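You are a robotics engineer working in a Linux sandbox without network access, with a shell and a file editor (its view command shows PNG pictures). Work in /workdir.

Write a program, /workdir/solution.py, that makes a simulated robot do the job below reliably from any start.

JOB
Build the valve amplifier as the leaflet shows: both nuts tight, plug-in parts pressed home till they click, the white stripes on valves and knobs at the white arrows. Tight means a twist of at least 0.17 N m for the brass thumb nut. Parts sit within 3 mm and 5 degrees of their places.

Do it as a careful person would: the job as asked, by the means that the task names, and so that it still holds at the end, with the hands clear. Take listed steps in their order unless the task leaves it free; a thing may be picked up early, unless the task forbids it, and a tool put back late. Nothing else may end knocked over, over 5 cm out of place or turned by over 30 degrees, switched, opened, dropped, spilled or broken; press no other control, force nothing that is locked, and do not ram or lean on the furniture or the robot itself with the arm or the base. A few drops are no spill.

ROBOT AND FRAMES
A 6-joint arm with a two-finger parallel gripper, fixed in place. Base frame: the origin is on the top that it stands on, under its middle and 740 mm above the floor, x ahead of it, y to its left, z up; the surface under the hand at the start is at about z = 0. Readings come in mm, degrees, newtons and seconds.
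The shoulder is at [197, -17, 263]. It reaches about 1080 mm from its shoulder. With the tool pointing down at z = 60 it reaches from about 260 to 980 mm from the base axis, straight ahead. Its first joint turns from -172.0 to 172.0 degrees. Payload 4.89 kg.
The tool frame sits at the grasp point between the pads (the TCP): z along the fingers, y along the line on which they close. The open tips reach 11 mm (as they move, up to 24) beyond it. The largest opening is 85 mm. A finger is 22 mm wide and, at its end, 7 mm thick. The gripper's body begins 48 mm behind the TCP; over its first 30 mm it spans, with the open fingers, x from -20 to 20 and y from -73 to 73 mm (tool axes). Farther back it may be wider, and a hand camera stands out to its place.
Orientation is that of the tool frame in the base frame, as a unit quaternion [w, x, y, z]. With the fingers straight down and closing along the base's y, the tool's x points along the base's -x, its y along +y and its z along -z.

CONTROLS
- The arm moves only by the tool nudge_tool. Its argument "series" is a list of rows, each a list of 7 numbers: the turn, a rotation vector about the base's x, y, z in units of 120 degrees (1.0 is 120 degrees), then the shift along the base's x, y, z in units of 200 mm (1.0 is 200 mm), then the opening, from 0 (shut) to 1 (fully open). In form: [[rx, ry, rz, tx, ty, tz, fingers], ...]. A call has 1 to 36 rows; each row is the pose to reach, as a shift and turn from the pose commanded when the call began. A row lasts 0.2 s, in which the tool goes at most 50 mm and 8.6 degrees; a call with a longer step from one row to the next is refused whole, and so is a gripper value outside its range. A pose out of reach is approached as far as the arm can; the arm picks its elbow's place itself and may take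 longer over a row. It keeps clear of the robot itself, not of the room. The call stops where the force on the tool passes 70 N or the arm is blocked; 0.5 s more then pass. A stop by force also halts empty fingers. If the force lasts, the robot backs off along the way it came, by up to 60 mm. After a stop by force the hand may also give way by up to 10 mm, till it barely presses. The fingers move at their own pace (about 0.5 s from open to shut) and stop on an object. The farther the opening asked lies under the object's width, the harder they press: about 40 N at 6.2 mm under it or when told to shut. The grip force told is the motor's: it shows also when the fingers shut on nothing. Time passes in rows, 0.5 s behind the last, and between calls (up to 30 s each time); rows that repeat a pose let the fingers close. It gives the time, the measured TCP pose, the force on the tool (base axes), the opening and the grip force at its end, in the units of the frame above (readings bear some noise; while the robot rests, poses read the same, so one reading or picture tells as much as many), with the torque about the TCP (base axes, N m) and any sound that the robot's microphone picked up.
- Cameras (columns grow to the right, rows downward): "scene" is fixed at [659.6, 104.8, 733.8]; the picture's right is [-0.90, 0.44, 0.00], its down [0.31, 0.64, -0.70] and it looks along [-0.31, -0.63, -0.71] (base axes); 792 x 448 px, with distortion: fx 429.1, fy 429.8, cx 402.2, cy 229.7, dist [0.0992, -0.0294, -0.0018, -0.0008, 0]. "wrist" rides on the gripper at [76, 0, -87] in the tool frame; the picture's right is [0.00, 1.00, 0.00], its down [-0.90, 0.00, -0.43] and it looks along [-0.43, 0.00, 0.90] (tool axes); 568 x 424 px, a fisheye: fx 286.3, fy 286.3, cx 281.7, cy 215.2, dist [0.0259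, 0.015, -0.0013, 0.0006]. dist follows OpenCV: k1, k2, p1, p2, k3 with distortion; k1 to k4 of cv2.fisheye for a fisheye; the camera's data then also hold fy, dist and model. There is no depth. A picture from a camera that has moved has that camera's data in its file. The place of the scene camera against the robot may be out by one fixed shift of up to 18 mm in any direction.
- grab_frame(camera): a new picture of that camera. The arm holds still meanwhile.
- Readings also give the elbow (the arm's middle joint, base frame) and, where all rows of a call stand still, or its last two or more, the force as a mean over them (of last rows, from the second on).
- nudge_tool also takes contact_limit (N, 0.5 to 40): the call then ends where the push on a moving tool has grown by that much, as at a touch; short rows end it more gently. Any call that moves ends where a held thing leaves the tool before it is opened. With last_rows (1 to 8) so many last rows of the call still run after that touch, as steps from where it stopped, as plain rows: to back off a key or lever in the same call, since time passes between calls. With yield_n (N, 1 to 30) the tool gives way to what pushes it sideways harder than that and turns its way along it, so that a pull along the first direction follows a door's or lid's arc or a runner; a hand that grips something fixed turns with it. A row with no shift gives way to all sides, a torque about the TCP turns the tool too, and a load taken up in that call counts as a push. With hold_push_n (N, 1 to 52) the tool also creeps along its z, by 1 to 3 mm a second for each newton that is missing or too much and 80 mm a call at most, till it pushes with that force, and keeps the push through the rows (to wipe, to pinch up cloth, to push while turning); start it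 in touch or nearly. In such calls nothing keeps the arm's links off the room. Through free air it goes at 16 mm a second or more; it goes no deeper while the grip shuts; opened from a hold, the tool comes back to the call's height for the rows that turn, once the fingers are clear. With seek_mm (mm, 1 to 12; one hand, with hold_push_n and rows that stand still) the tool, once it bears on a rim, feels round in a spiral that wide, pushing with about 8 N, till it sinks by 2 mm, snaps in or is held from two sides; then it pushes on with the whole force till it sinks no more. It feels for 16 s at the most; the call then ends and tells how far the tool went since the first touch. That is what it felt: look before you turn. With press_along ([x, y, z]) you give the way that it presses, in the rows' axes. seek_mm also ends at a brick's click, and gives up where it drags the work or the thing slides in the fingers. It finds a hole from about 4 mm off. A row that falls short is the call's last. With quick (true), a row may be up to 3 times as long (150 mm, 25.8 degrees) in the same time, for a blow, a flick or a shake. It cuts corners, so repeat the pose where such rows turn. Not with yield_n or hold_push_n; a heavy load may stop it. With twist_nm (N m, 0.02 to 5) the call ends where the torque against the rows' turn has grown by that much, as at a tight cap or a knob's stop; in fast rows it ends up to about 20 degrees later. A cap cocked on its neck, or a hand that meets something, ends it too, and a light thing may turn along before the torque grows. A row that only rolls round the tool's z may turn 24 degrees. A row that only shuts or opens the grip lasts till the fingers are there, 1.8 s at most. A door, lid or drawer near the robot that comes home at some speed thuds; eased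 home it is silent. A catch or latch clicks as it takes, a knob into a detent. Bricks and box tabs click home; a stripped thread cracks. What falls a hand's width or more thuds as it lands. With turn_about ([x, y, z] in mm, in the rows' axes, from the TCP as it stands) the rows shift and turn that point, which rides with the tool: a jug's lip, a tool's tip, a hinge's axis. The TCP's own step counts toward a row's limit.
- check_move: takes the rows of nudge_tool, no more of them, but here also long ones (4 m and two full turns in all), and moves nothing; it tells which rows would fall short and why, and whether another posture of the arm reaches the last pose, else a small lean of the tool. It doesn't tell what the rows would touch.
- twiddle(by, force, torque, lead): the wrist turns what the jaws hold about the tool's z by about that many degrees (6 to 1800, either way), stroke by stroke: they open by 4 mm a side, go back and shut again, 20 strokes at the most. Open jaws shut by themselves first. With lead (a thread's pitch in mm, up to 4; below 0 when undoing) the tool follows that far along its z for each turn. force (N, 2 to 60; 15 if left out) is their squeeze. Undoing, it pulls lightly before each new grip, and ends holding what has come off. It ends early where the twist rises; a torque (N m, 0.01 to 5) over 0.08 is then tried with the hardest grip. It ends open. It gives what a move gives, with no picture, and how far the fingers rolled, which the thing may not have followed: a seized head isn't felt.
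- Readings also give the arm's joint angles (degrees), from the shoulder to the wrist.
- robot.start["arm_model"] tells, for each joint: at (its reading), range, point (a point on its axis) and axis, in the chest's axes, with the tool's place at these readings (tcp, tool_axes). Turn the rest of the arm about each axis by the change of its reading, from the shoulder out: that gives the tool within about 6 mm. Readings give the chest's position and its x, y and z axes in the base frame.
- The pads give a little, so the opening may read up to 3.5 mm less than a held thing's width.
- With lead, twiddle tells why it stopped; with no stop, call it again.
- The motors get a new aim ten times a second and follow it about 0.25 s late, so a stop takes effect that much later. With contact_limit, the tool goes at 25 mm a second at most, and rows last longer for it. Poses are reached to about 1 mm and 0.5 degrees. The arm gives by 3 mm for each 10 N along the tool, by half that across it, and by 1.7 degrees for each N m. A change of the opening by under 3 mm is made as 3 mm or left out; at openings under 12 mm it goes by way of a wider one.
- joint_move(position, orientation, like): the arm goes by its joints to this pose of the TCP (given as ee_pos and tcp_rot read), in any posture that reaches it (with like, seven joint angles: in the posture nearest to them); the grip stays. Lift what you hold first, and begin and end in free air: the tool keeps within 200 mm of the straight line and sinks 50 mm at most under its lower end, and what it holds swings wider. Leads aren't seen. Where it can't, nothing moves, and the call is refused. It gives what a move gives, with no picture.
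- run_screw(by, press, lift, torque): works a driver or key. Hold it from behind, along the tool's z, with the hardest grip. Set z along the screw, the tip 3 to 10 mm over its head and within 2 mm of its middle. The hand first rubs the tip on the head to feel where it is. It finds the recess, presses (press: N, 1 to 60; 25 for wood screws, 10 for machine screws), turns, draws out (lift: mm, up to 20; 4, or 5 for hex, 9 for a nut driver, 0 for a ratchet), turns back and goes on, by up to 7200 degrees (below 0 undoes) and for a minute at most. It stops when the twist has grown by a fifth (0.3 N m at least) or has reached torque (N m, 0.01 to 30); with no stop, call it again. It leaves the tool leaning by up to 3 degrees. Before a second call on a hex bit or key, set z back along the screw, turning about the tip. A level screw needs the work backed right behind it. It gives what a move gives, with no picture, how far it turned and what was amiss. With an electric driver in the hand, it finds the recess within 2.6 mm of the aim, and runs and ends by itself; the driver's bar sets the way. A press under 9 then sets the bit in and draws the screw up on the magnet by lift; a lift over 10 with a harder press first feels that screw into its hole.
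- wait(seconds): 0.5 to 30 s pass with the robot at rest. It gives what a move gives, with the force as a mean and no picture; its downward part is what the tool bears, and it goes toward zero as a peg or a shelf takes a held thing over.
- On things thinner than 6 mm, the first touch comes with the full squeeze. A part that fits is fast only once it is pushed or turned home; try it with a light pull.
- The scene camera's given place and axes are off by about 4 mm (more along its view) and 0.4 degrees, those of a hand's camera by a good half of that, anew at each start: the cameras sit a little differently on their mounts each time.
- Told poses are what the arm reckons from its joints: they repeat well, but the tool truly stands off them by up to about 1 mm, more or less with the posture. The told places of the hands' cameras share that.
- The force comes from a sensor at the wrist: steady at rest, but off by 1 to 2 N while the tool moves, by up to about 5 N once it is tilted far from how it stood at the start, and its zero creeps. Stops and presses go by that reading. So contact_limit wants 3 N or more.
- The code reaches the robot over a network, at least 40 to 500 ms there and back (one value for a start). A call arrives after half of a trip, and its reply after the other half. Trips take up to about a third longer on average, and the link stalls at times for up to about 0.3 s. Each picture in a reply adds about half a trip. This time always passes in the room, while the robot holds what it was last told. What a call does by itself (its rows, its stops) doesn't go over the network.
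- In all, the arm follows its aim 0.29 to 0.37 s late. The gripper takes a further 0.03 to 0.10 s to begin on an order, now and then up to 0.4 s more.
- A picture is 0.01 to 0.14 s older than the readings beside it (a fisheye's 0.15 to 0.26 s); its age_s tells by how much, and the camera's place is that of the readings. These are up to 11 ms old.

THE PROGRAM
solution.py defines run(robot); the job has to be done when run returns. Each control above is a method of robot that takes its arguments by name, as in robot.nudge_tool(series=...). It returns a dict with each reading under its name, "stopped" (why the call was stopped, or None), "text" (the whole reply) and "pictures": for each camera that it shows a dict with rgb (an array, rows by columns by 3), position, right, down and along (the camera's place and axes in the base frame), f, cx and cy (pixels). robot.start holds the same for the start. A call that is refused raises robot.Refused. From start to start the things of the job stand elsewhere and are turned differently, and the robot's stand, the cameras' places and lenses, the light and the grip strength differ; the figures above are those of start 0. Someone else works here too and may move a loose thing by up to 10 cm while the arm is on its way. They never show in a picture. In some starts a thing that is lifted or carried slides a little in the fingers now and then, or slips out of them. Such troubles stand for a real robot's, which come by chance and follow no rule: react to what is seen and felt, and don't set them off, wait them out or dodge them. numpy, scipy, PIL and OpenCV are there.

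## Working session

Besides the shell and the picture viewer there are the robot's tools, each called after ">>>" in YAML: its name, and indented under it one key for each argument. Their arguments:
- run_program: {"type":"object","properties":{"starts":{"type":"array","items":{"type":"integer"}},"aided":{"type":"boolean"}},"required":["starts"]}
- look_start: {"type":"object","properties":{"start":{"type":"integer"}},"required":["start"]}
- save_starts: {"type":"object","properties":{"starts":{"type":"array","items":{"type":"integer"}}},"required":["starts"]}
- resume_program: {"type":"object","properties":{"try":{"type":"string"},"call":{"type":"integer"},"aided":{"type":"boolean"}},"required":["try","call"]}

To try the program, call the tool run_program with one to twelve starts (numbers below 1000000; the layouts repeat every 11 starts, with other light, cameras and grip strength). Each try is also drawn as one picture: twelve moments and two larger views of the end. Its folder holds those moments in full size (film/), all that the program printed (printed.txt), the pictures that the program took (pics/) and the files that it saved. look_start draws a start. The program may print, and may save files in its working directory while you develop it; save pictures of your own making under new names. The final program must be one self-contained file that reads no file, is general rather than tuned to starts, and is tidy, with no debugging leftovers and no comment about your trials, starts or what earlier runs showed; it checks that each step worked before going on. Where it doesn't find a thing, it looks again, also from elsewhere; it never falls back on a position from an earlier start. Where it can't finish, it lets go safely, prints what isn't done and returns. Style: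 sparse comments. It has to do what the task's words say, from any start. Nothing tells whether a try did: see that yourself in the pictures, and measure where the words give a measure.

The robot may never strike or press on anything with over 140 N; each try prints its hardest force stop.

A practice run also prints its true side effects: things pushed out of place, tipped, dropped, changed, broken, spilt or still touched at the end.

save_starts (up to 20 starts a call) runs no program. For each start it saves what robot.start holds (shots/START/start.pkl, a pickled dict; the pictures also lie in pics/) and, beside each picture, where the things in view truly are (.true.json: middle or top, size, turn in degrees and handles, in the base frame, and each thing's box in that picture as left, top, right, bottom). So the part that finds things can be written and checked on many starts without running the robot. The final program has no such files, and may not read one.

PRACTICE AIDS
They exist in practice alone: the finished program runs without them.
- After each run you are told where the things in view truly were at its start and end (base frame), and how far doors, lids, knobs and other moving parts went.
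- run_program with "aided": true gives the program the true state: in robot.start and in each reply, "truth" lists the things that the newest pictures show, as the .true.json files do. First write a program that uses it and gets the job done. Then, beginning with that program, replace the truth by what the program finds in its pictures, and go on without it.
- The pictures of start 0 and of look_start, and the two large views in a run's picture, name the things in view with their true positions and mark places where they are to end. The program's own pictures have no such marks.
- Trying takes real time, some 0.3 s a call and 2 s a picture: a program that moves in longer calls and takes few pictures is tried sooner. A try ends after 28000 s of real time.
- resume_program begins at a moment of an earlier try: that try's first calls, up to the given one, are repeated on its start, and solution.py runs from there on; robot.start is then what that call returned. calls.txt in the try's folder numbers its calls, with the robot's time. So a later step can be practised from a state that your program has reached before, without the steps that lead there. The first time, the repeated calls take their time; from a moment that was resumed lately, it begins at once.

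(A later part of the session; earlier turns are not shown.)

```bash
cd /workdir && grep -v "rival\|busy\|twiddle\|study\|stock\|local\|near\|plan" runs/017_start6/log.txt | cut -c1-200 | sed -n 40,175p
```

```text
412s #222   at [0.19 0.08 0.1 ] [-0.3  0.2  1.2]  STOP
412s #222   at [0.19 0.08 0.1 ] [-0.3  0.2  1.2]  STOP
412s #222 IN clamp plate -0.10 
416s #226 after <clamp [ 195.1 -663.9   91.6] s0.0 T[-1.1  0.9  0.4]> [0.38 0.1  0.11] 0.54 None want y 1.09
439s #240 grip 24.80 [-0.7  0.3  0.1] [-0.66  0.32 -0.4 ]
448s #246 hold <thumb [ 191.  -454.2  122.1] s5.7 T[ 0.   0.2 -0.1] t1> change [ 0.23 -0.05 -0.  ]
452s #248   at [-0.09 -0.29 -5.3 ] [-0.3  0.3  1. ]  STOP
600s #251 IN thumb nut -0.20 
604s #255 after <thumb [ 190.8 -453.7  103.4] s0.0 T[-0.8  0.7  0.6]> [ 0.11  0.36 -0.61] 0.76 None want y 1.09
631s #269 grip 23.30 [-0.7  0.3  0.2] [-0.23  0.71 -0.1 ]
639s #275 hold <thumb [ 194.7 -664.1  122. ] s5.1 ax[-0.  0.  1.] T[ 0.3  0.1 -0. ] t2> change [ 0.15 -0.01  0.  ]
646s #279   at [ 0.38 -0.39 -5.3 ] [-0.5  0.5  0.9]  STOP
787s #282 IN thumb nut -0.30 
791s #286 after <thumb [ 194.2 -663.9  102.9] s0.0 T[-1.2  0.9  1.1]> [-0.52  0.08 -1.1 ] 0.80 None want y 1.09
817s #300 grip 15.50 [-0.4  0.3  0.4] [ 0.49 -0.79  0.52]
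826s #306 hold <fuse  [ 179.3 -558.7  100. ] s4.9> change [ 0.34 -0.33 -0.  ]
832s #310   at [  0.     0.05 -10.2 ] [-0.6  1.   0. ]  STOP
834s #311   at [ 0.14 -0.05 -3.6 ] [-0.8  0.6  0.4]  STOP
834s #311   at [ 0.14 -0.05 -3.6 ] [-0.8  0.6  0.4]  STOP
838s #312 IN fuse carrier -3.70 snap
843s #316 after <fuse  [ 178.5 -559.2   72.8] s0.0> [-0.21  0.09 -0.55] 0.73 None want y 1.09
869s #330 grip 24.80 [-0.7  0.5  0.5] [-0.28 -0.24  0.69]
878s #336 hold <capac [ 184.  -516.   104.5] s5.4 ax[-0.    0.01  1.  ] T[0.  1.  0.5]> change [0.3  0.16 0.  ]
884s #340   at [-0.04  0.12 -9.4 ] [-0.5  0.7  0.1]  STOP
886s #341   at [ 0.18  0.13 -4.  ] [-0.4  0.5  0. ]  STOP
886s #341   at [ 0.18  0.13 -4.  ] [-0.4  0.5  0. ]  STOP
890s #342 IN capacitor -0.20 snap
894s #346 after <capac [ 184.  -515.6   80.9] s0.0 T[-1.   0.6  0.1]> [0.06 0.52 0.35] 0.75 None want y 1.09
918s #360 grip 24.80 [-0.3  1.1  0.6] [-0.31  0.23  0.85]
927s #366 hold <capac [ 185.6 -602.3  103.9] s5.5 T[-0.6  0.3  0.1]> change [ 0.1  -0.34  0.  ]
933s #370   at [-1.44  0.23 -7.87] [-0.5  0.3  0.9]  STOP
935s #371   at [-0.65  0.13 -4.45] [-0.5  0.7 -0.2]  STOP
935s #371   at [-0.65  0.13 -4.45] [-0.5  0.7 -0.2]  STOP
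939s #372 IN capacitor -0.30 snap
944s #376 after <capac [ 185.5 -602.    80.7] s0.0 T[-0.5  1.   0.3]> [-0.09  0.15  0.16] 0.58 None want y 1.09
981s #393 grip 30.00 [-0.7 -0.6  0.1] [-0.22  0.12  0.44]
992s #398 hold <recti [ 463.  -478.1   69.9] s4.7> change [-0.07 -0.15 -0.  ]
996s #399 set down -0.36 [-1.3  1.8  1.1]
1009s #406 stripe None
1019s #409 stripe -167.60
1036s #419 grip 30.70 [0.3 0.5 0.7] [ 0.95 -0.04  0.13]
1049s #426 hold <recti [ 242.  -557.8  137.4] s4.6> change [ 0.18 -0.19  0.  ]
1056s #430   at [-0.57 -0.53 -1.5 ] [-0.3  0.3  1. ]  STOP
1056s #430   at [-0.57 -0.53 -1.5 ] [-0.3  0.3  1. ]  STOP
1056s #430   at [-0.57 -0.53 -1.5 ] [-0.3  0.3  1. ]  STOP
1059s #431 IN rectifier -0.00 snap
1064s #435 after <recti [ 242.6 -558.2  112.4] s0.0> [-0.2  -0.11  1.17] 0.39 None want y 1.09
1070s #439 stripe -3.04
1086s #449 grip 28.10 [0. 1. 1.] [-0.54  0.05  0.21]
1094s #455 hold <power [ 251.5 -485.8  131.7] s4.4 T[-0.5 -0.2 -0.7] y0> change [ 0.07 -0.09  0.  ]
1099s #457   at [-0.  -0.4 -1.3] [-0.1  0.2  1.4]  STOP
1099s #457   at [-0.  -0.4 -1.3] [-0.1  0.2  1.4]  STOP
1099s #457   at [-0.  -0.4 -1.3] [-0.1  0.2  1.4]  STOP
1102s #458 IN power valve 0.10 snap
1107s #462 after <power [ 251.1 -485.8  105.1] s0.0 T[-0.1  0.8 -0.1] y-1> [-0.3   0.06 -0.06] 0.63 None want y 1.09
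1114s #466 stripe -5.78
1131s #476 grip 28.10 [-0.2  0.2  0.5] [ 0.65 -0.02 -0.03]
1140s #482 hold <power [ 253.5 -629.9  130.8] s4.0 T[-0.5 -0.1 -0.8] y1> change [ 0.15 -0.02 -0.  ]
1148s #486   at [-1.01 -0.51 -2.29] [-0.4  0.3  0.8]  STOP
1150s #487   at [-0.78 -0.36 -2.38] [-0.2 -0.1  1.4]  STOP
1150s #487   at [-0.78 -0.36 -2.38] [-0.2 -0.1  1.4]  STOP
1152s #488 IN power valve 1.30 snap
1157s #492 after <power [ 254.1 -629.4  106.4] s0.0 T[-1.1  0.4 -1.4] y1> [-0.07  0.44  1.24] 0.50 0.05 want y 1.09
1180s #506 grip 20.70 [ 0.2 -0.3  0.3] [-0.21 -0.2   0.63]
1190s #512 hold <drive [ 303.6 -517.1  108.1] s4.1 T[ 0.4 -0.9 -0.1]> change [ 0.06 -0.18  0.  ]
1196s #516   at [ 0.32  0.06 -1.06] [-0.5  0.4  0.9]  STOP
1196s #516   at [ 0.32  0.06 -1.06] [-0.5  0.4  0.9]  STOP
1196s #516   at [ 0.32  0.06 -1.06] [-0.5  0.4  0.9]  STOP
1199s #517 IN driver valve -0.10 snap
1204s #521 after <drive [ 304.1 -517.    86.6] s0.0 T[-1.1  1.   2.4]> [ 0.15 -0.1  -1.9 ] 0.56 None want y 1.09
1241s #538 grip 20.40 [-0.4 -0.2 -0.7] [ 0.07 -0.62 -0.17]
1252s #543 hold <drive [ 462.  -478.4   46.2] s5.3 T[-0.  -0.6 -0.2] t2> change [ 0.27 -0.63 -0.  ]
1255s #544 set down 0.15 [-0.9  1.7  0.8]
1287s #560 grip 20.70 [-0.2 -0.2  1.3] [ 0.03 -0.04  0.17]
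1296s #566 hold <drive [ 306.  -596.1  108. ] s4.4 T[-1.   0.1 -0. ]> change [ 0.04 -0.08 -0.  ]
1302s #570   at [-0.19  0.22 -1.2 ] [-0.4  0.1  1.2]  STOP
1302s #570   at [-0.19  0.22 -1.2 ] [-0.4  0.1  1.2]  STOP
1302s #570   at [-0.19  0.22 -1.2 ] [-0.4  0.1  1.2]  STOP
1305s #571 IN driver valve -0.30 snap
1310s #575 after <drive [ 305.5 -597.    86.4] s0.0 T[-1.5  1.   2.6]> [-0.02 -0.17 -2.15] 0.70 None want y 1.09
1319s #580 check: would fall short: row 16 (row 16: the arm would meet the robot's body; short by 9.0 mm and 0.0 degrees; no clear posture reaches the last pose from here; it does with the tool turned
1341s #591 grip 30.30 [-0.2 -1.1 -0.1] [0.6  0.68 0.23]
1351s #596 hold <dampe [ 463.2 -478.    23.8] s5.6 ax[-0. -0.  1.] T[-0.2 -1.   0.2]> change [0.03 0.01 0.  ]
1354s #597 set down -0.10 [-0.1 -1.2 -0.5]
1384s #613 grip 30.30 [0.1 0.  0.7] [ 0.01 -0.25  0.12]
1392s #619 hold <dampe [ 304.5 -516.8  134.9] s6.2 T[-0.5 -0.2  0.1]> change [-0.06 -0.11  0.  ]
1402s #623   at [ 0.32 -0.04  0.3 ] [ 0.7 -0.1  1.3]  STOP
1402s #623   at [ 0.32 -0.04  0.3 ] [ 0.7 -0.1  1.3]  STOP
1402s #623   at [ 0.32 -0.04  0.3 ] [ 0.7 -0.1  1.3]  STOP
1402s #623   at [ 0.32 -0.04  0.3 ] [ 0.7 -0.1  1.3]  STOP
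1402s #623 IN damper ring -0.30 
1407s #627 after <dampe [ 303.8 -517.3   71.5] s0.0 T[-0.8  0.3  1.5]> [-0.12 -0.38 -1.47] 0.68 None want y 1.09
1437s #642 grip 30.00 [ 0.1 -0.7 -0.1] [-0.74 -0.08  0.42]
1447s #647 hold <dampe [ 463.  -478.1   24.3] s6.2 T[-1.   0.1 -0.3]> change [-0.    0.   -1.85]
1450s #648 set down -1.45 [ 0.  -0.5  0.2]
1480s #665 grip 29.60 [0.2 0.3 0.9] [-0.49 -0.06 -0.08]
1489s #671 hold <dampe [ 305.8 -596.5  135.1] s6.2 T[-0.8  0.5 -0.1]> change [-0.16 -0.   -0.  ]
1498s #675   at [0.13 0.57 0.  ] [ 0.1 -0.3  1.3]  STOP
1498s #675   at [0.13 0.57 0.  ] [ 0.1 -0.3  1.3]  STOP
1498s #675   at [0.13 0.57 0.  ] [ 0.1 -0.3  1.3]  STOP
1498s #675   at [0.13 0.57 0.  ] [ 0.1 -0.3  1.3]  STOP
1498s #675 IN damper ring -0.00 
1503s #679 after <dampe [ 305.3 -596.9   71.1] s0.0 T[-0.3  0.9  1.9]> [-0.15 -0.08 -1.9 ] 0.67 None want y 1.09
1512s #683 stripe 26.83
1528s #693 grip 27.80 [ 0.  -0.2  1.2] [-0.21 -0.29 -0.66]
1536s #699 hold <knob [ 300.  -441.7   95.1] s6.6 ax[0.   0.01 1.  ] T[-0.  -0.3 -0.1] y2 t1> change [ 0.16  0.04 -0.  ]
1543s #703   at [-0.22  0.22 -9.6 ] [ 0.2 -0.5  0.7]  STOP
1545s #704   at [-0.16  0.12 -1.5 ] [0.1 0.4 2.2]  STOP
1545s #704   at [-0.16  0.12 -1.5 ] [0.1 0.4 2.2]  STOP
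1549s #705 IN knob -6.40 snap
1556s #710 after <knob [ 300.9 -442.    68.3] s0.0 T[-0.9 -0.   1.7] y2> [ 0.33 -0.07 -1.74] 0.54 1.11 want y 1.09
1564s #714 stripe -107.35
1581s #724 grip 27.80 [ 0.3 -0.2  0.7] [0.47 0.73 0.74]
1591s #730 hold <knob [ 305.2 -671.5   95. ] s6.7> change [-0.06 -0.11 -0.  ]
1598s #734   at [ 0.09  0.29 -9.5 ] [ 0.2 -0.4 -0.3]  STOP
1600s #735   at [ 0.43  0.3  -1.5 ] [-0.4 -0.2  1.7]  STOP
1600s #735   at [ 0.43  0.3  -1.5 ] [-0.4 -0.2  1.7]  STOP
1603s #736 IN knob -3.00 snap
1608s #740 after <knob [ 304.8 -671.9   68.2] s0.0> [-0.13  0.03 -1.81] 0.78 5.58 want y 1.09
1611s #741 END cpu 85.17
```

```bash
cd /workdir && grep -A40 "IN knob\|STRIPE snapped" runs/018_start0/log.txt | grep -v "rival\|busy\|twiddle\|study\|stock\|local\|near\|plan" | cut -c1-260 | head -60; tail -5 runs/017_start6/printed.txt | cut -c1-1500
```

```text
150s #68 IN knob -7.10 snap
152s #70    STRIPE snapped 13.27 [([371.0, -625.0, 52.0], -177.0, 0), ([253.0, -574.0, 70.0], -164.0, 0)] [ 1.3 -2.2  5.6]
154s #71 HEARD pop
154s #71    turned [0.08, 0.04, 0.06] None snappop
154s #72    STRIPE turned 10.02 [([371.0, -625.0, 52.0], -177.0, 0), ([253.0, -574.0, 70.0], -168.0, 0)] [-1.4 -1.   6. ]
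157s #73    turned [0.12, -0.05, 0.08] None snappop
157s #74    STRIPE turned 5.50 [([371.0, -625.0, 52.0], -177.0, 0), ([253.0, -574.0, 70.0], -173.0, 0)] [-1.8 -1.1  5.7]
159s #75    pull 6 0.00 [ 0.5 -2.1 -1.6] stopped in row 5: the force on the tool changed by as much as was asked; the commanded pose now lies on the row's line, as far along as the tool got snappopsnap
159s #76    STRIPE pulled 6.38 [([371.0, -625.0, 52.0], -177.0, 0), ([253.0, -574.0, 70.0], -173.0, 0)] [ 0.5 -2.1 -1.6]
161s #77    pull 12 0.00 [ 0.6  1.8 -0.9] stopped in row 5: the force on the tool changed by as much as was asked; the commanded pose now lies on the row's line, as far along as the tool got snappopsnap
161s #78    STRIPE pulled 6.22 [([371.0, -625.0, 52.0], -177.0, 0), ([253.0, -573.0, 70.0], -173.0, 0)] [ 0.6  1.8 -0.9]
165s #79 HEARD pop
165s #79    pull 20 13.60 [ 0.5  0.  -0.8] None snappopsnappop
165s #80    STRIPE pulled None [([371.0, -625.0, 52.0], -177.0, 0), ([253.0, -573.0, 84.0], -173.0, 0)] [ 0.5  0.  -0.8]
177s #87 stripe None
182s #89 stripe -68.84
198s #99 grip 28.90 [0.  0.3 0. ] [ 0.05 -0.24  0.82]
209s #105 hold <power [ 299.6 -621.1  131.3] s5.7 T[0.4 0.1 0.7] y83> change [ 0.37 -0.06  0.  ] (np.float64(84.2), np.float64(82.1))
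215s #108   at [-0.14  0.08 -1.13] [ 0.1 -0.4  0.9]  STOP
215s #108   at [-0.14  0.08 -1.13] [ 0.1 -0.4  0.9]  STOP
215s #108   at [-0.14  0.08 -1.13] [ 0.1 -0.4  0.9]  STOP
218s #109 IN power valve -0.36 snap
218s #110    STRIPE snapped -9.34 [([371.0, -625.0, 52.0], -177.0, 0), ([299.0, -621.0, 105.0], 175.0, 0)] [-0.4  0.4  1. ]
220s #111    turned [-0.06, -0.27, 0.18] stopped in row 3: the torque grew by the amount asked; the commanded pose is now the measured one snap
220s #112    STRIPE turned -9.53 [([371.0, -625.0, 52.0], -177.0, 0), ([299.0, -621.0, 105.0], 175.0, 0)] [-1.4  0.8 -0.2]
222s #113    turned [0.05, -0.02, 0.15] stopped in row 4: the torque grew by the amount asked; the commanded pose is now the measured one snap
222s #114    STRIPE turned -9.67 [([371.0, -625.0, 52.0], -177.0, 0), ([299.0, -621.0, 105.0], 175.0, 0)] [-0.6  0.2  0.3]
223s #115    pull 6 0.00 [-1.   0.3 -0.7] stopped in row 4: the force on the tool changed by as much as was asked; the commanded pose now lies on the row's line, as far along as the tool got snap
223s #116    STRIPE pulled -9.57 [([371.0, -625.0, 52.0], -177.0, 0), ([299.0, -621.0, 105.0], 175.0, 0)] [-1.   0.3 -0.7]
226s #117    pull 12 0.00 [-1.6  2.4 -3. ] stopped in row 6: the force on the tool changed by as much as was asked; the commanded pose now lies on the row's line, as far along as the tool got snap
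226s #118    STRIPE pulled -9.98 [([371.0, -625.0, 52.0], -177.0, 0), ([299.0, -621.0, 105.0], 175.0, 0)] [-1.6  2.4 -3. ]
229s #119 HEARD pop
229s #119    pull 20 14.00 [ 0.1 -0.4 -1.3] None snappop
229s #120    STRIPE pulled None [([371.0, -625.0, 52.0], -177.0, 0), ([299.0, -621.0, 119.0], 175.0, 0)] [ 0.1 -0.4 -1.3]
236s #124 END cpu 45.78
```

```bash
cd /workdir && cat dev/x_profile.py; for r in 013_start0 014_start0 016_start0; do echo $r; grep -v "rival\|busy\|twiddle\|study\|stock\|local\|near\|plan" runs/$r/log.txt | cut -c1-330 | head -40; done; grep -h " IN " runs/01[5-8]*/log.txt | awk '{print $4,$5,$6,$7}' | sort | grep snap | awk '{printf "%s | ", $0}'
```

```text
def profile(self, seat):
    arm, kind = self.arm, self.held.kind
    self.carry(seat, kind.mouth + 6)
    goal, arm.heard = self.tool_for(seat), ''
    def at(tag): log('  ', tag, goal.R.T @ (arm.pose.p - goal.p), arm.force, arm.heard, str(arm.stopped)[:60])
    arm.feel(goal.shifted(-2 * Z), 4, 3); at('touch')
    for i in range(16):
        arm.send(np.zeros((3, 3)), np.tile([0, 0, -1.5], (3, 1))); at(i)
        if arm.force[2] > 33 or 'snap' in arm.heard and arm.force[2] > 12: break
    arm.relax(); at('relaxed')
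    self.measure_hold(arm.look())
    self.let_go()
Builder.insert = profile
def _run(robot):
    b = Builder(robot); b.get_bearings()
    for kind in (FUSE, CAPACITOR, POWER, DRIVER, KNOB):
        b.fit(kind, kind.seats[0])
013_start0
014_start0
016_start0
capacitor -0.20 snap  | capacitor -0.20 snap  | capacitor -0.30 snap  | capacitor -0.30 snap  | capacitor -0.40 snap  | capacitor -0.60 snap  | driver valve -0.10 snap | driver valve -0.20 snap | driver valve -0.30 snap | driver valve -10.04 snap | fuse carrier -3.30 snap | fuse carrier -3.40 snap | fuse carrier -3.70 snap | knob -0.00 snap  | knob -0.10 snap  | knob -0.90 snap  | knob -3.00 snap  | knob -5.20 snap  | knob -6.40 snap  | knob -7.10 snap  | knob -7.20 snap  | power valve -0.00 snap | power valve -0.20 snap | power valve -0.30 snap | power valve -0.36 snap | power valve 0.10 snap | power valve 0.10 snap | power valve 0.10 snap | power valve 0.82 snap | power valve 1.30 snap | rectifier -0.00 snap  | rectifier 0.00 snap  | rectifier 0.20 snap  | grep: runs/013_start0/log.txt: No such file or directory
grep: runs/014_start0/log.txt: No such file or directory
grep: runs/016_start0/log.txt: No such file or directory
```

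```bash
cd /workdir && ls runs/013_start0 runs/014_start0 runs/016_start0 | head -40; grep -l touch runs/01[2346]*/{printed,log}.txt 2>/dev/null; f=$(grep -l " touch " runs/01[2346]*/{printed,log}.txt 2>/dev/null | head -1); grep -v "rival\|busy\|twiddle\|study\|stock\|local\|near\|plan" $f | cut -c1-110 | head -120
```

```text
runs/013_start0:
calls.txt
film
film.png
looks.json
pics
printed.txt
solution.py

runs/014_start0:
calls.txt
film
film.png
looks.json
pics
printed.txt
solution.py

runs/016_start0:
calls.txt
film
film.png
looks.json
pics
printed.txt
solution.py
runs/013_start0/printed.txt
runs/014_start0/printed.txt
92s #41 chassis [ 371.7  -627.54    0.  ] -176.81 0.86 [ 0.98  0.62  1.55 -0.01  0.11  0.02]
96s #44 check: would fall short: row 15 (row 15: the arm would meet the robot's body; short by 11.0 mm and 0.0
96s #45 check: would fall short: row 13 (row 13: the arm would meet the robot's body; short by 11.0 mm and 0.0
96s #46 check: would fall short: row 17 (row 17: the arm would meet the robot's body; short by 12.0 mm and 0.0
96s #47 check: would fall short: row 11 (row 11: the arm would meet the robot's body; short by 9.0 mm and 0.0 
96s #48 check: would fall short: row 19 (row 19: the arm would meet the robot's body; short by 13.0 mm and 0.0
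96s #49 check: would fall short: row 9 (row 9: the arm would meet the robot's body; short by 9.0 mm and 0.0 de
96s #50 check: would fall short: row 21 (row 21: the arm would meet the robot's body; short by 13.0 mm and 0.0
96s #51 check: would fall short: row 7 (row 7: the arm would meet the robot's body; short by 9.0 mm and 0.0 de
96s #51 SETBACK no way to take the fuse carrier None
101s #54 check: would fall short: row 23 (row 23: the arm would meet the robot's body; short by 15.0 mm and 0.
101s #55 check: would fall short: row 5 (row 5: the arm would meet the robot's body; short by 11.0 mm and 0.0 
101s #56 check: would fall short: row 25 (row 25: the arm would meet the robot's body; short by 16.0 mm and 0.
101s #57 check: would fall short: row 4 (row 4: the arm would meet the robot's body; short by 11.0 mm and 0.0 
101s #58 check: would fall short: row 15 (row 15: the arm would meet the robot's body; short by 16.0 mm and 0.
101s #59 check: would fall short: row 5 (row 5: the arm would meet the robot's body; short by 11.0 mm and 0.0 
101s #60 check: would fall short: row 16 (row 16: the arm would meet the robot's body; short by 16.0 mm and 0.
101s #61 check: would fall short: row 7 (row 7: the arm would meet the robot's body; short by 12.0 mm and 0.0 
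101s #61 SETBACK no way to take the fuse carrier None
106s #64 check: would fall short: row 17 (row 17: the arm would meet the robot's body; short by 15.0 mm and 0.
106s #65 check: would fall short: row 9 (row 9: the arm would meet the robot's body; short by 12.0 mm and 0.0 
106s #66 check: would fall short: row 18 (row 18: the arm would meet the robot's body; short by 15.0 mm and 0.
106s #67 check: would fall short: row 11 (row 11: the arm would meet the robot's body; short by 12.0 mm and 0.
106s #68 check: would fall short: row 19 (row 19: the arm would meet the robot's body; short by 13.0 mm and 0.
106s #69 check: would fall short: row 13 (row 13: the arm would meet the robot's body; short by 12.0 mm and 0.
106s #70 check: would fall short: row 20 (row 20: the arm would meet the robot's body; short by 13.0 mm and 0.
126s #80 grip 15.60 [ 0.   0.7 -0.4] [ 0.09 -0.2   0.06]
130s #83 hold <fuse  [  51.  -438.7  144.3] s5.5> seen [0.53 0.34 0.06] [ 0. -0.  0.] 0.95 None
136s #86 hold <fuse  [ 451.8 -388.    27.9] s5.5> seen [ 0.09  0.51 -0.  ] [ 0.01 -0.    0.  ] 0.87 None
140s #88 set down 0.20 [0.3 0.9 0.2]
160s #103 grip 15.60 [-0.6  0.   0.2] [-0.24  0.    1.02]
164s #106 hold <fuse  [ 452.2 -387.6  144.1] s5.8> seen [-0.32  0.42  0.08] [-0.01 -0.    0.  ] 0.74 None
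169s #109 hold <fuse  [ 375.9 -691.5   94.4] s5.8> seen [0.33 0.28 0.05] [-0.01 -0.    0.  ] 0.74 None
174s #112    touch [ -0.14  -0.27 -11.  ] [-0.8  0.4 -0.2]  stopped in row 6: the force on the tool changed by
176s #113    0 [ -0.58  -0.21 -10.1 ] [-1.6  0.4  2. ]  None
177s #114    1 [-0.54 -0.3  -9.1 ] [-1.2  0.2  3.3]  None
178s #115    2 [-0.54 -0.3  -8.7 ] [-0.8  0.5  3.6]  None
180s #116    3 [-0.44 -0.27 -6.1 ] [-0.6  0.4  2.2]  None
182s #117    4 [-0.44 -0.27 -5.7 ] [-0.4  0.6  3.9]  None
183s #118    5 [-0.37 -0.15 -5.  ] [-0.5  1.6  5.2]  None
185s #119    6 [-0.46 -0.18 -4.2 ] [-0.9  2.2  7.5]  None
186s #120    7 [-0.43 -0.27 -3.9 ] [-1.   2.8  9.3]  None
188s #121    8 [-0.37 -0.15 -3.5 ] [-2.   1.7 10.8]  None
189s #122    9 [-0.45 -0.18  0.4 ] [-1.   2.4  6.6] snap None
191s #123    10 [-0.42 -0.27  0.5 ] [-1.3  3.5 10. ] snap None
192s #124    11 [-0.42 -0.27  0.6 ] [-1.4  4.3 12. ] snap None
194s #125    12 [-0.54 -0.21  0.7 ] [-1.9  5.8 16.3] snap None
195s #126    relaxed [-0.35 -0.15  0.7 ] [-1.3 -0.2  6. ] snap None
195s #127 hold <fuse  [ 375.2 -691.9   72.7] s5.8> seen [ 0.11  0.17 -0.03] [-0.01  0.    0.  ] 0.82 None
201s #132 after <fuse  [ 375.2 -691.4   73.3] s0.0> [-0.07  0.06 -0.06] 0.86 4.65
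218s #144 grip 25.00 [ 0.1 -0.4  0.1] [0.04 0.03 0.53]
222s #147 hold <capac [ 367.1 -868.5  152.2] s5.9 T[-0.1  0.5 -0.2]> seen [-0.39  0.27  0.1 ] [ 0.  0. -0.] 0.
228s #150 hold <capac [ 451.8 -388.2   36.8] s5.9 T[0.2 0.2 0.2]> seen [-0.32  0.44  0.14] [ 0.  0. -0.] 0.84 
234s #153 set down 0.28 [ 0.  -0.5  0.4]
254s #168 grip 25.00 [0.2 0.1 0. ] [-0.28  0.1  -0.01]
258s #171 hold <capac [ 451.9 -388.1  152.5] s5.3 T[0.1 0.1 0.5]> seen [-0.17  0.37 -0.17] [0. 0. 0.] 0.92 Non
263s #174 hold <capac [ 332.5 -688.4   99.3] s5.3 T[-0.5  0.4 -0.3]> seen [ 0.4   0.36 -0.12] [0. 0. 0.] 0.92 
268s #177    touch [ 0.05 -0.45 -6.6 ] [ 0.  -0.5 -3.3]  stopped in row 6: the force on the tool changed by as
269s #178    0 [ 0.   -0.81 -8.8 ] [-0.6  0.7  2.2]  None
271s #179    1 [-0.14 -0.82 -8.  ] [-0.6  1.8  4.2]  None
272s #180    2 [-0.15 -0.67 -7.3 ] [-0.5  2.7  6. ]  None
274s #181    3 [-0.14 -0.82 -5.5 ] [-0.3  2.1  5.4]  None
275s #182    4 [-0.22 -0.75 -5.  ] [-0.9  3.3  8.9]  None
277s #183    5 [-0.22 -0.75 -4.9 ] [-0.7  4.2 11.5]  None
278s #184    6 [-0.22 -0.75 -4.4 ] [-0.9  4.6 13.2]  None
280s #185    7 [-0.29 -0.82 -3.9 ] [-1.2  5.5 15.6]  None
281s #186    8 [-0.52 -0.62 -0.  ] [-1.2  4.1 10.1] snap None
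283s #187    9 [-0.58 -0.7  -0.  ] [-1.5  4.5 11.9] snap None
284s #188    10 [-0.58 -0.7   0.1 ] [-1.9  6.  16. ] snap None
286s #189    relaxed [-0.45 -0.55  0.1 ] [-1.6 -0.1  5.1] snap None
286s #190 hold <capac [ 332.  -688.6   80.4] s5.3 T[ 0.   0.6 -0.4]> seen [-0.11  0.08  0.01] [ 0.01 -0.    0.
292s #195 after <capac [ 331.7 -688.1   80.9] s0.0 T[ 0.3  0.1 -0.9]> [-0.33 -0.21  0.35] 0.74 4.85
320s #211 grip 28.10 [0.7 0.1 0.6] [ 0.27 -0.25  0.61]
324s #214 hold <power [ 296.2 -472.7  176.2] s5.7 T[-0.2  0.7 -0.2] y-70> seen [ 0.13 -0.1  -0.02] [-0.01  0. 
331s #217 hold <power [ 298.9 -621.3  125.2] s5.7 T[ 0.1  0.3 -0.2] y-267> seen [-0.45  0.42  0.03] [ 0. -0.  
337s #220    touch [ 0.32 -0.24 -1.  ] [ 0.4 -0.4  0.4]  stopped in row 9: the force on the tool changed by as
338s #221    0 [ 0.25 -0.32 -1.  ] [ 0.1 -0.1  2.3]  None
340s #222    1 [ 0.12 -0.47 -1.  ] [-0.2  1.1  6.4]  None
341s #223    2 [-0.02 -0.61 -0.9 ] [-0.3  1.7  8.7]  None
343s #224    3 [-0.01 -0.76 -1.  ] [-0.6  2.8 12.8]  None
344s #225    4 [ 0.05 -0.54 -0.9 ] [-1.2  2.2 14.9]  None
346s #226    5 [-0.08 -0.83 -0.9 ] [-0.9  4.7 19.4]  None
347s #227    6 [-0.08 -0.69 -0.8 ] [-1.8  4.1 21.4]  None
349s #228    7 [ 0.47 -0.52  0.  ] [-1.5  7.4 24.6] snap None
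350s #229    relaxed [ 0.47 -0.38  0.  ] [-0.9 -0.7  6.4] snap None
350s #230 hold <power [ 298.6 -621.6  105.2] s5.7 T[ 0.4 -0.4 -0.2] y-267> seen [-0.65  0.37 -0.  ] [ 0. -0.  
357s #235 after <power [ 299.2 -621.7  105.5] s0.0 T[-0.2 -0.3 -0.5] y-267> [-0.02 -0.13  0.36] 0.41 2.69
375s #247 grip 20.70 [-0.5 -0.4 -0.2] [ 0.05 -0.2  -0.43]
379s #250 hold <drive [ 255.1 -373.5  158.1] s5.9 T[-0.1 -0.5 -0.1]> seen [-0.82 -0.01 -0.01] [-0.  0. -0.] 0.
384s #253 hold <drive [ 327.8 -568.4  102.7] s5.9 T[ 0.2 -0.6 -0.7]> seen [ 0.03  0.69 -0.04] [-0.01 -0.    0.
387s #255    touch [-0.04 -0.3  -1.5 ] [-0.3 -0.3 -0.3]  stopped in row 6: the force on the tool changed by as
389s #256    0 [ 0.05 -0.27 -1.4 ] [-0.2  0.1  1.8]  None
390s #257    1 [-0.14 -0.34 -1.4 ] [-0.8  1.3  6.3]  None
392s #258    2 [-0.33 -0.4  -1.3 ] [-0.8  1.9  8.7]  None
393s #259    3 [-0.39 -0.52 -1.3 ] [-1.4  3.1 13.3]  None
395s #260    4 [-0.33 -0.4  -1.2 ] [-2.3  2.  15.3]  None
396s #261    5 [-0.49 -0.56 -1.2 ] [-2.3  5.  19.7]  None
398s #262    6 [ 0.33 -0.5  -0.1 ] [-3.9  5.8 20.3] snap None
399s #263    relaxed [ 0.43 -0.46 -0.1 ] [-1.6 -0.6  5.9] snap None
399s #264 hold <drive [ 327.7 -567.7   88.6] s5.9 T[ 0.3 -0.3  0.4]> seen [-0.91 -0.11 -0.03] [-0.  0. -0.] 0.
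406s #269 after <drive [ 328.1 -567.9   88.6] s0.0 T[-0.1 -0.1  0.4]> [-0.17 -0.08  0.12] 0.53 1.78
424s #281 grip 27.70 [-0.3 -0.1 -0.9] [-0.1  -0.11 -0.66]
428s #284 hold <knob [ 352.  -236.2  138.7] s6.5 T[-1.  -0.8  0.3] y-9> seen [-0.41 -0.09  0.1 ] [ 0. -0. -0.]
434s #287 hold <knob [ 253.9 -573.4   89.1] s6.5 T[ 0.1 -0.6 -0.1] y-265> seen [-0.53 -0.11  0.02] [-0. -0.  0
439s #290    touch [ 0.33  0.37 -9.9 ] [-1.  -0.1 -0.6]  stopped in row 6: the force on the tool changed by as
441s #291    0 [ 0.38  0.24 -9.7 ] [-1.5 -0.5  1.1]  None
442s #292    1 [ 0.6  -0.21 -9.4 ] [-4.3  1.1  3.6]  None
444s #293    2 [ 0.71 -0.25 -6.2 ] [-3.9  0.2  1. ]  None
445s #294    3 [ 0.53 -0.16 -4.7 ] [-5.2 -0.4  1.4]  None
447s #295    4 [ 0.5  -0.47 -3.  ] [-3.9  0.   0.7]  None
448s #296    5 [ 0.5  -0.25 -2.1 ] [-5.  -1.2  1.4]  None
450s #297    6 [ 0.82 -0.07 -1.3 ] [-5.  -0.3  3.9]  None
451s #298    7 [ 0.68 -0.12 -1.2 ] [-5.   0.5  7.8]  None
453s #299    8 [ 0.64 -0.21 -1.2 ] [-4.8  1.2 10.1]  None
454s #300    9 [ 0.55 -0.39 -1.  ] [-5.2  2.6 14.5]  None
456s #301    10 [ 0.55 -0.39 -1.  ] [-3.1  2.1 16.7]  None
457s #302    11 [ 0.96 -0.48 -0.1 ] [-5.8  4.7 19.7] snap None
459s #303    relaxed [ 1.   -0.39 -0.1 ] [-2.2 -1.7  5.1] snap None
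459s #304 hold <knob [ 252.4 -574.    70.1] s6.5 T[ 0.6 -0.  -0.1] y-265> seen [-0.79  0.33  0.08] [-0.  0.  0
465s #309 after <knob [ 253.7 -573.8   67.5] s0.0 T[-0.7 -0.2  2.5] y-265> [ 0.18  0.24 -2.48] 0.55 -1.02
```

```bash
cd /workdir && sed -n 100,104p runs/017_start6/calls.txt | cut -c1-400; tail -30 runs/017_start6/printed.txt | cut -c1-300; ls runs/017_start6/pics | head
```

```text
100 206.6 s nudge_tool
101 206.9 s grab_frame
102 208.5 s nudge_tool
103 209.8 s nudge_tool
104 212.3 s nudge_tool
000_scene.json
000_scene.png
000_wrist.json
000_wrist.png
002_wrist.json
002_wrist.png
004_wrist.json
004_wrist.png
007_wrist.json
007_wrist.png
```

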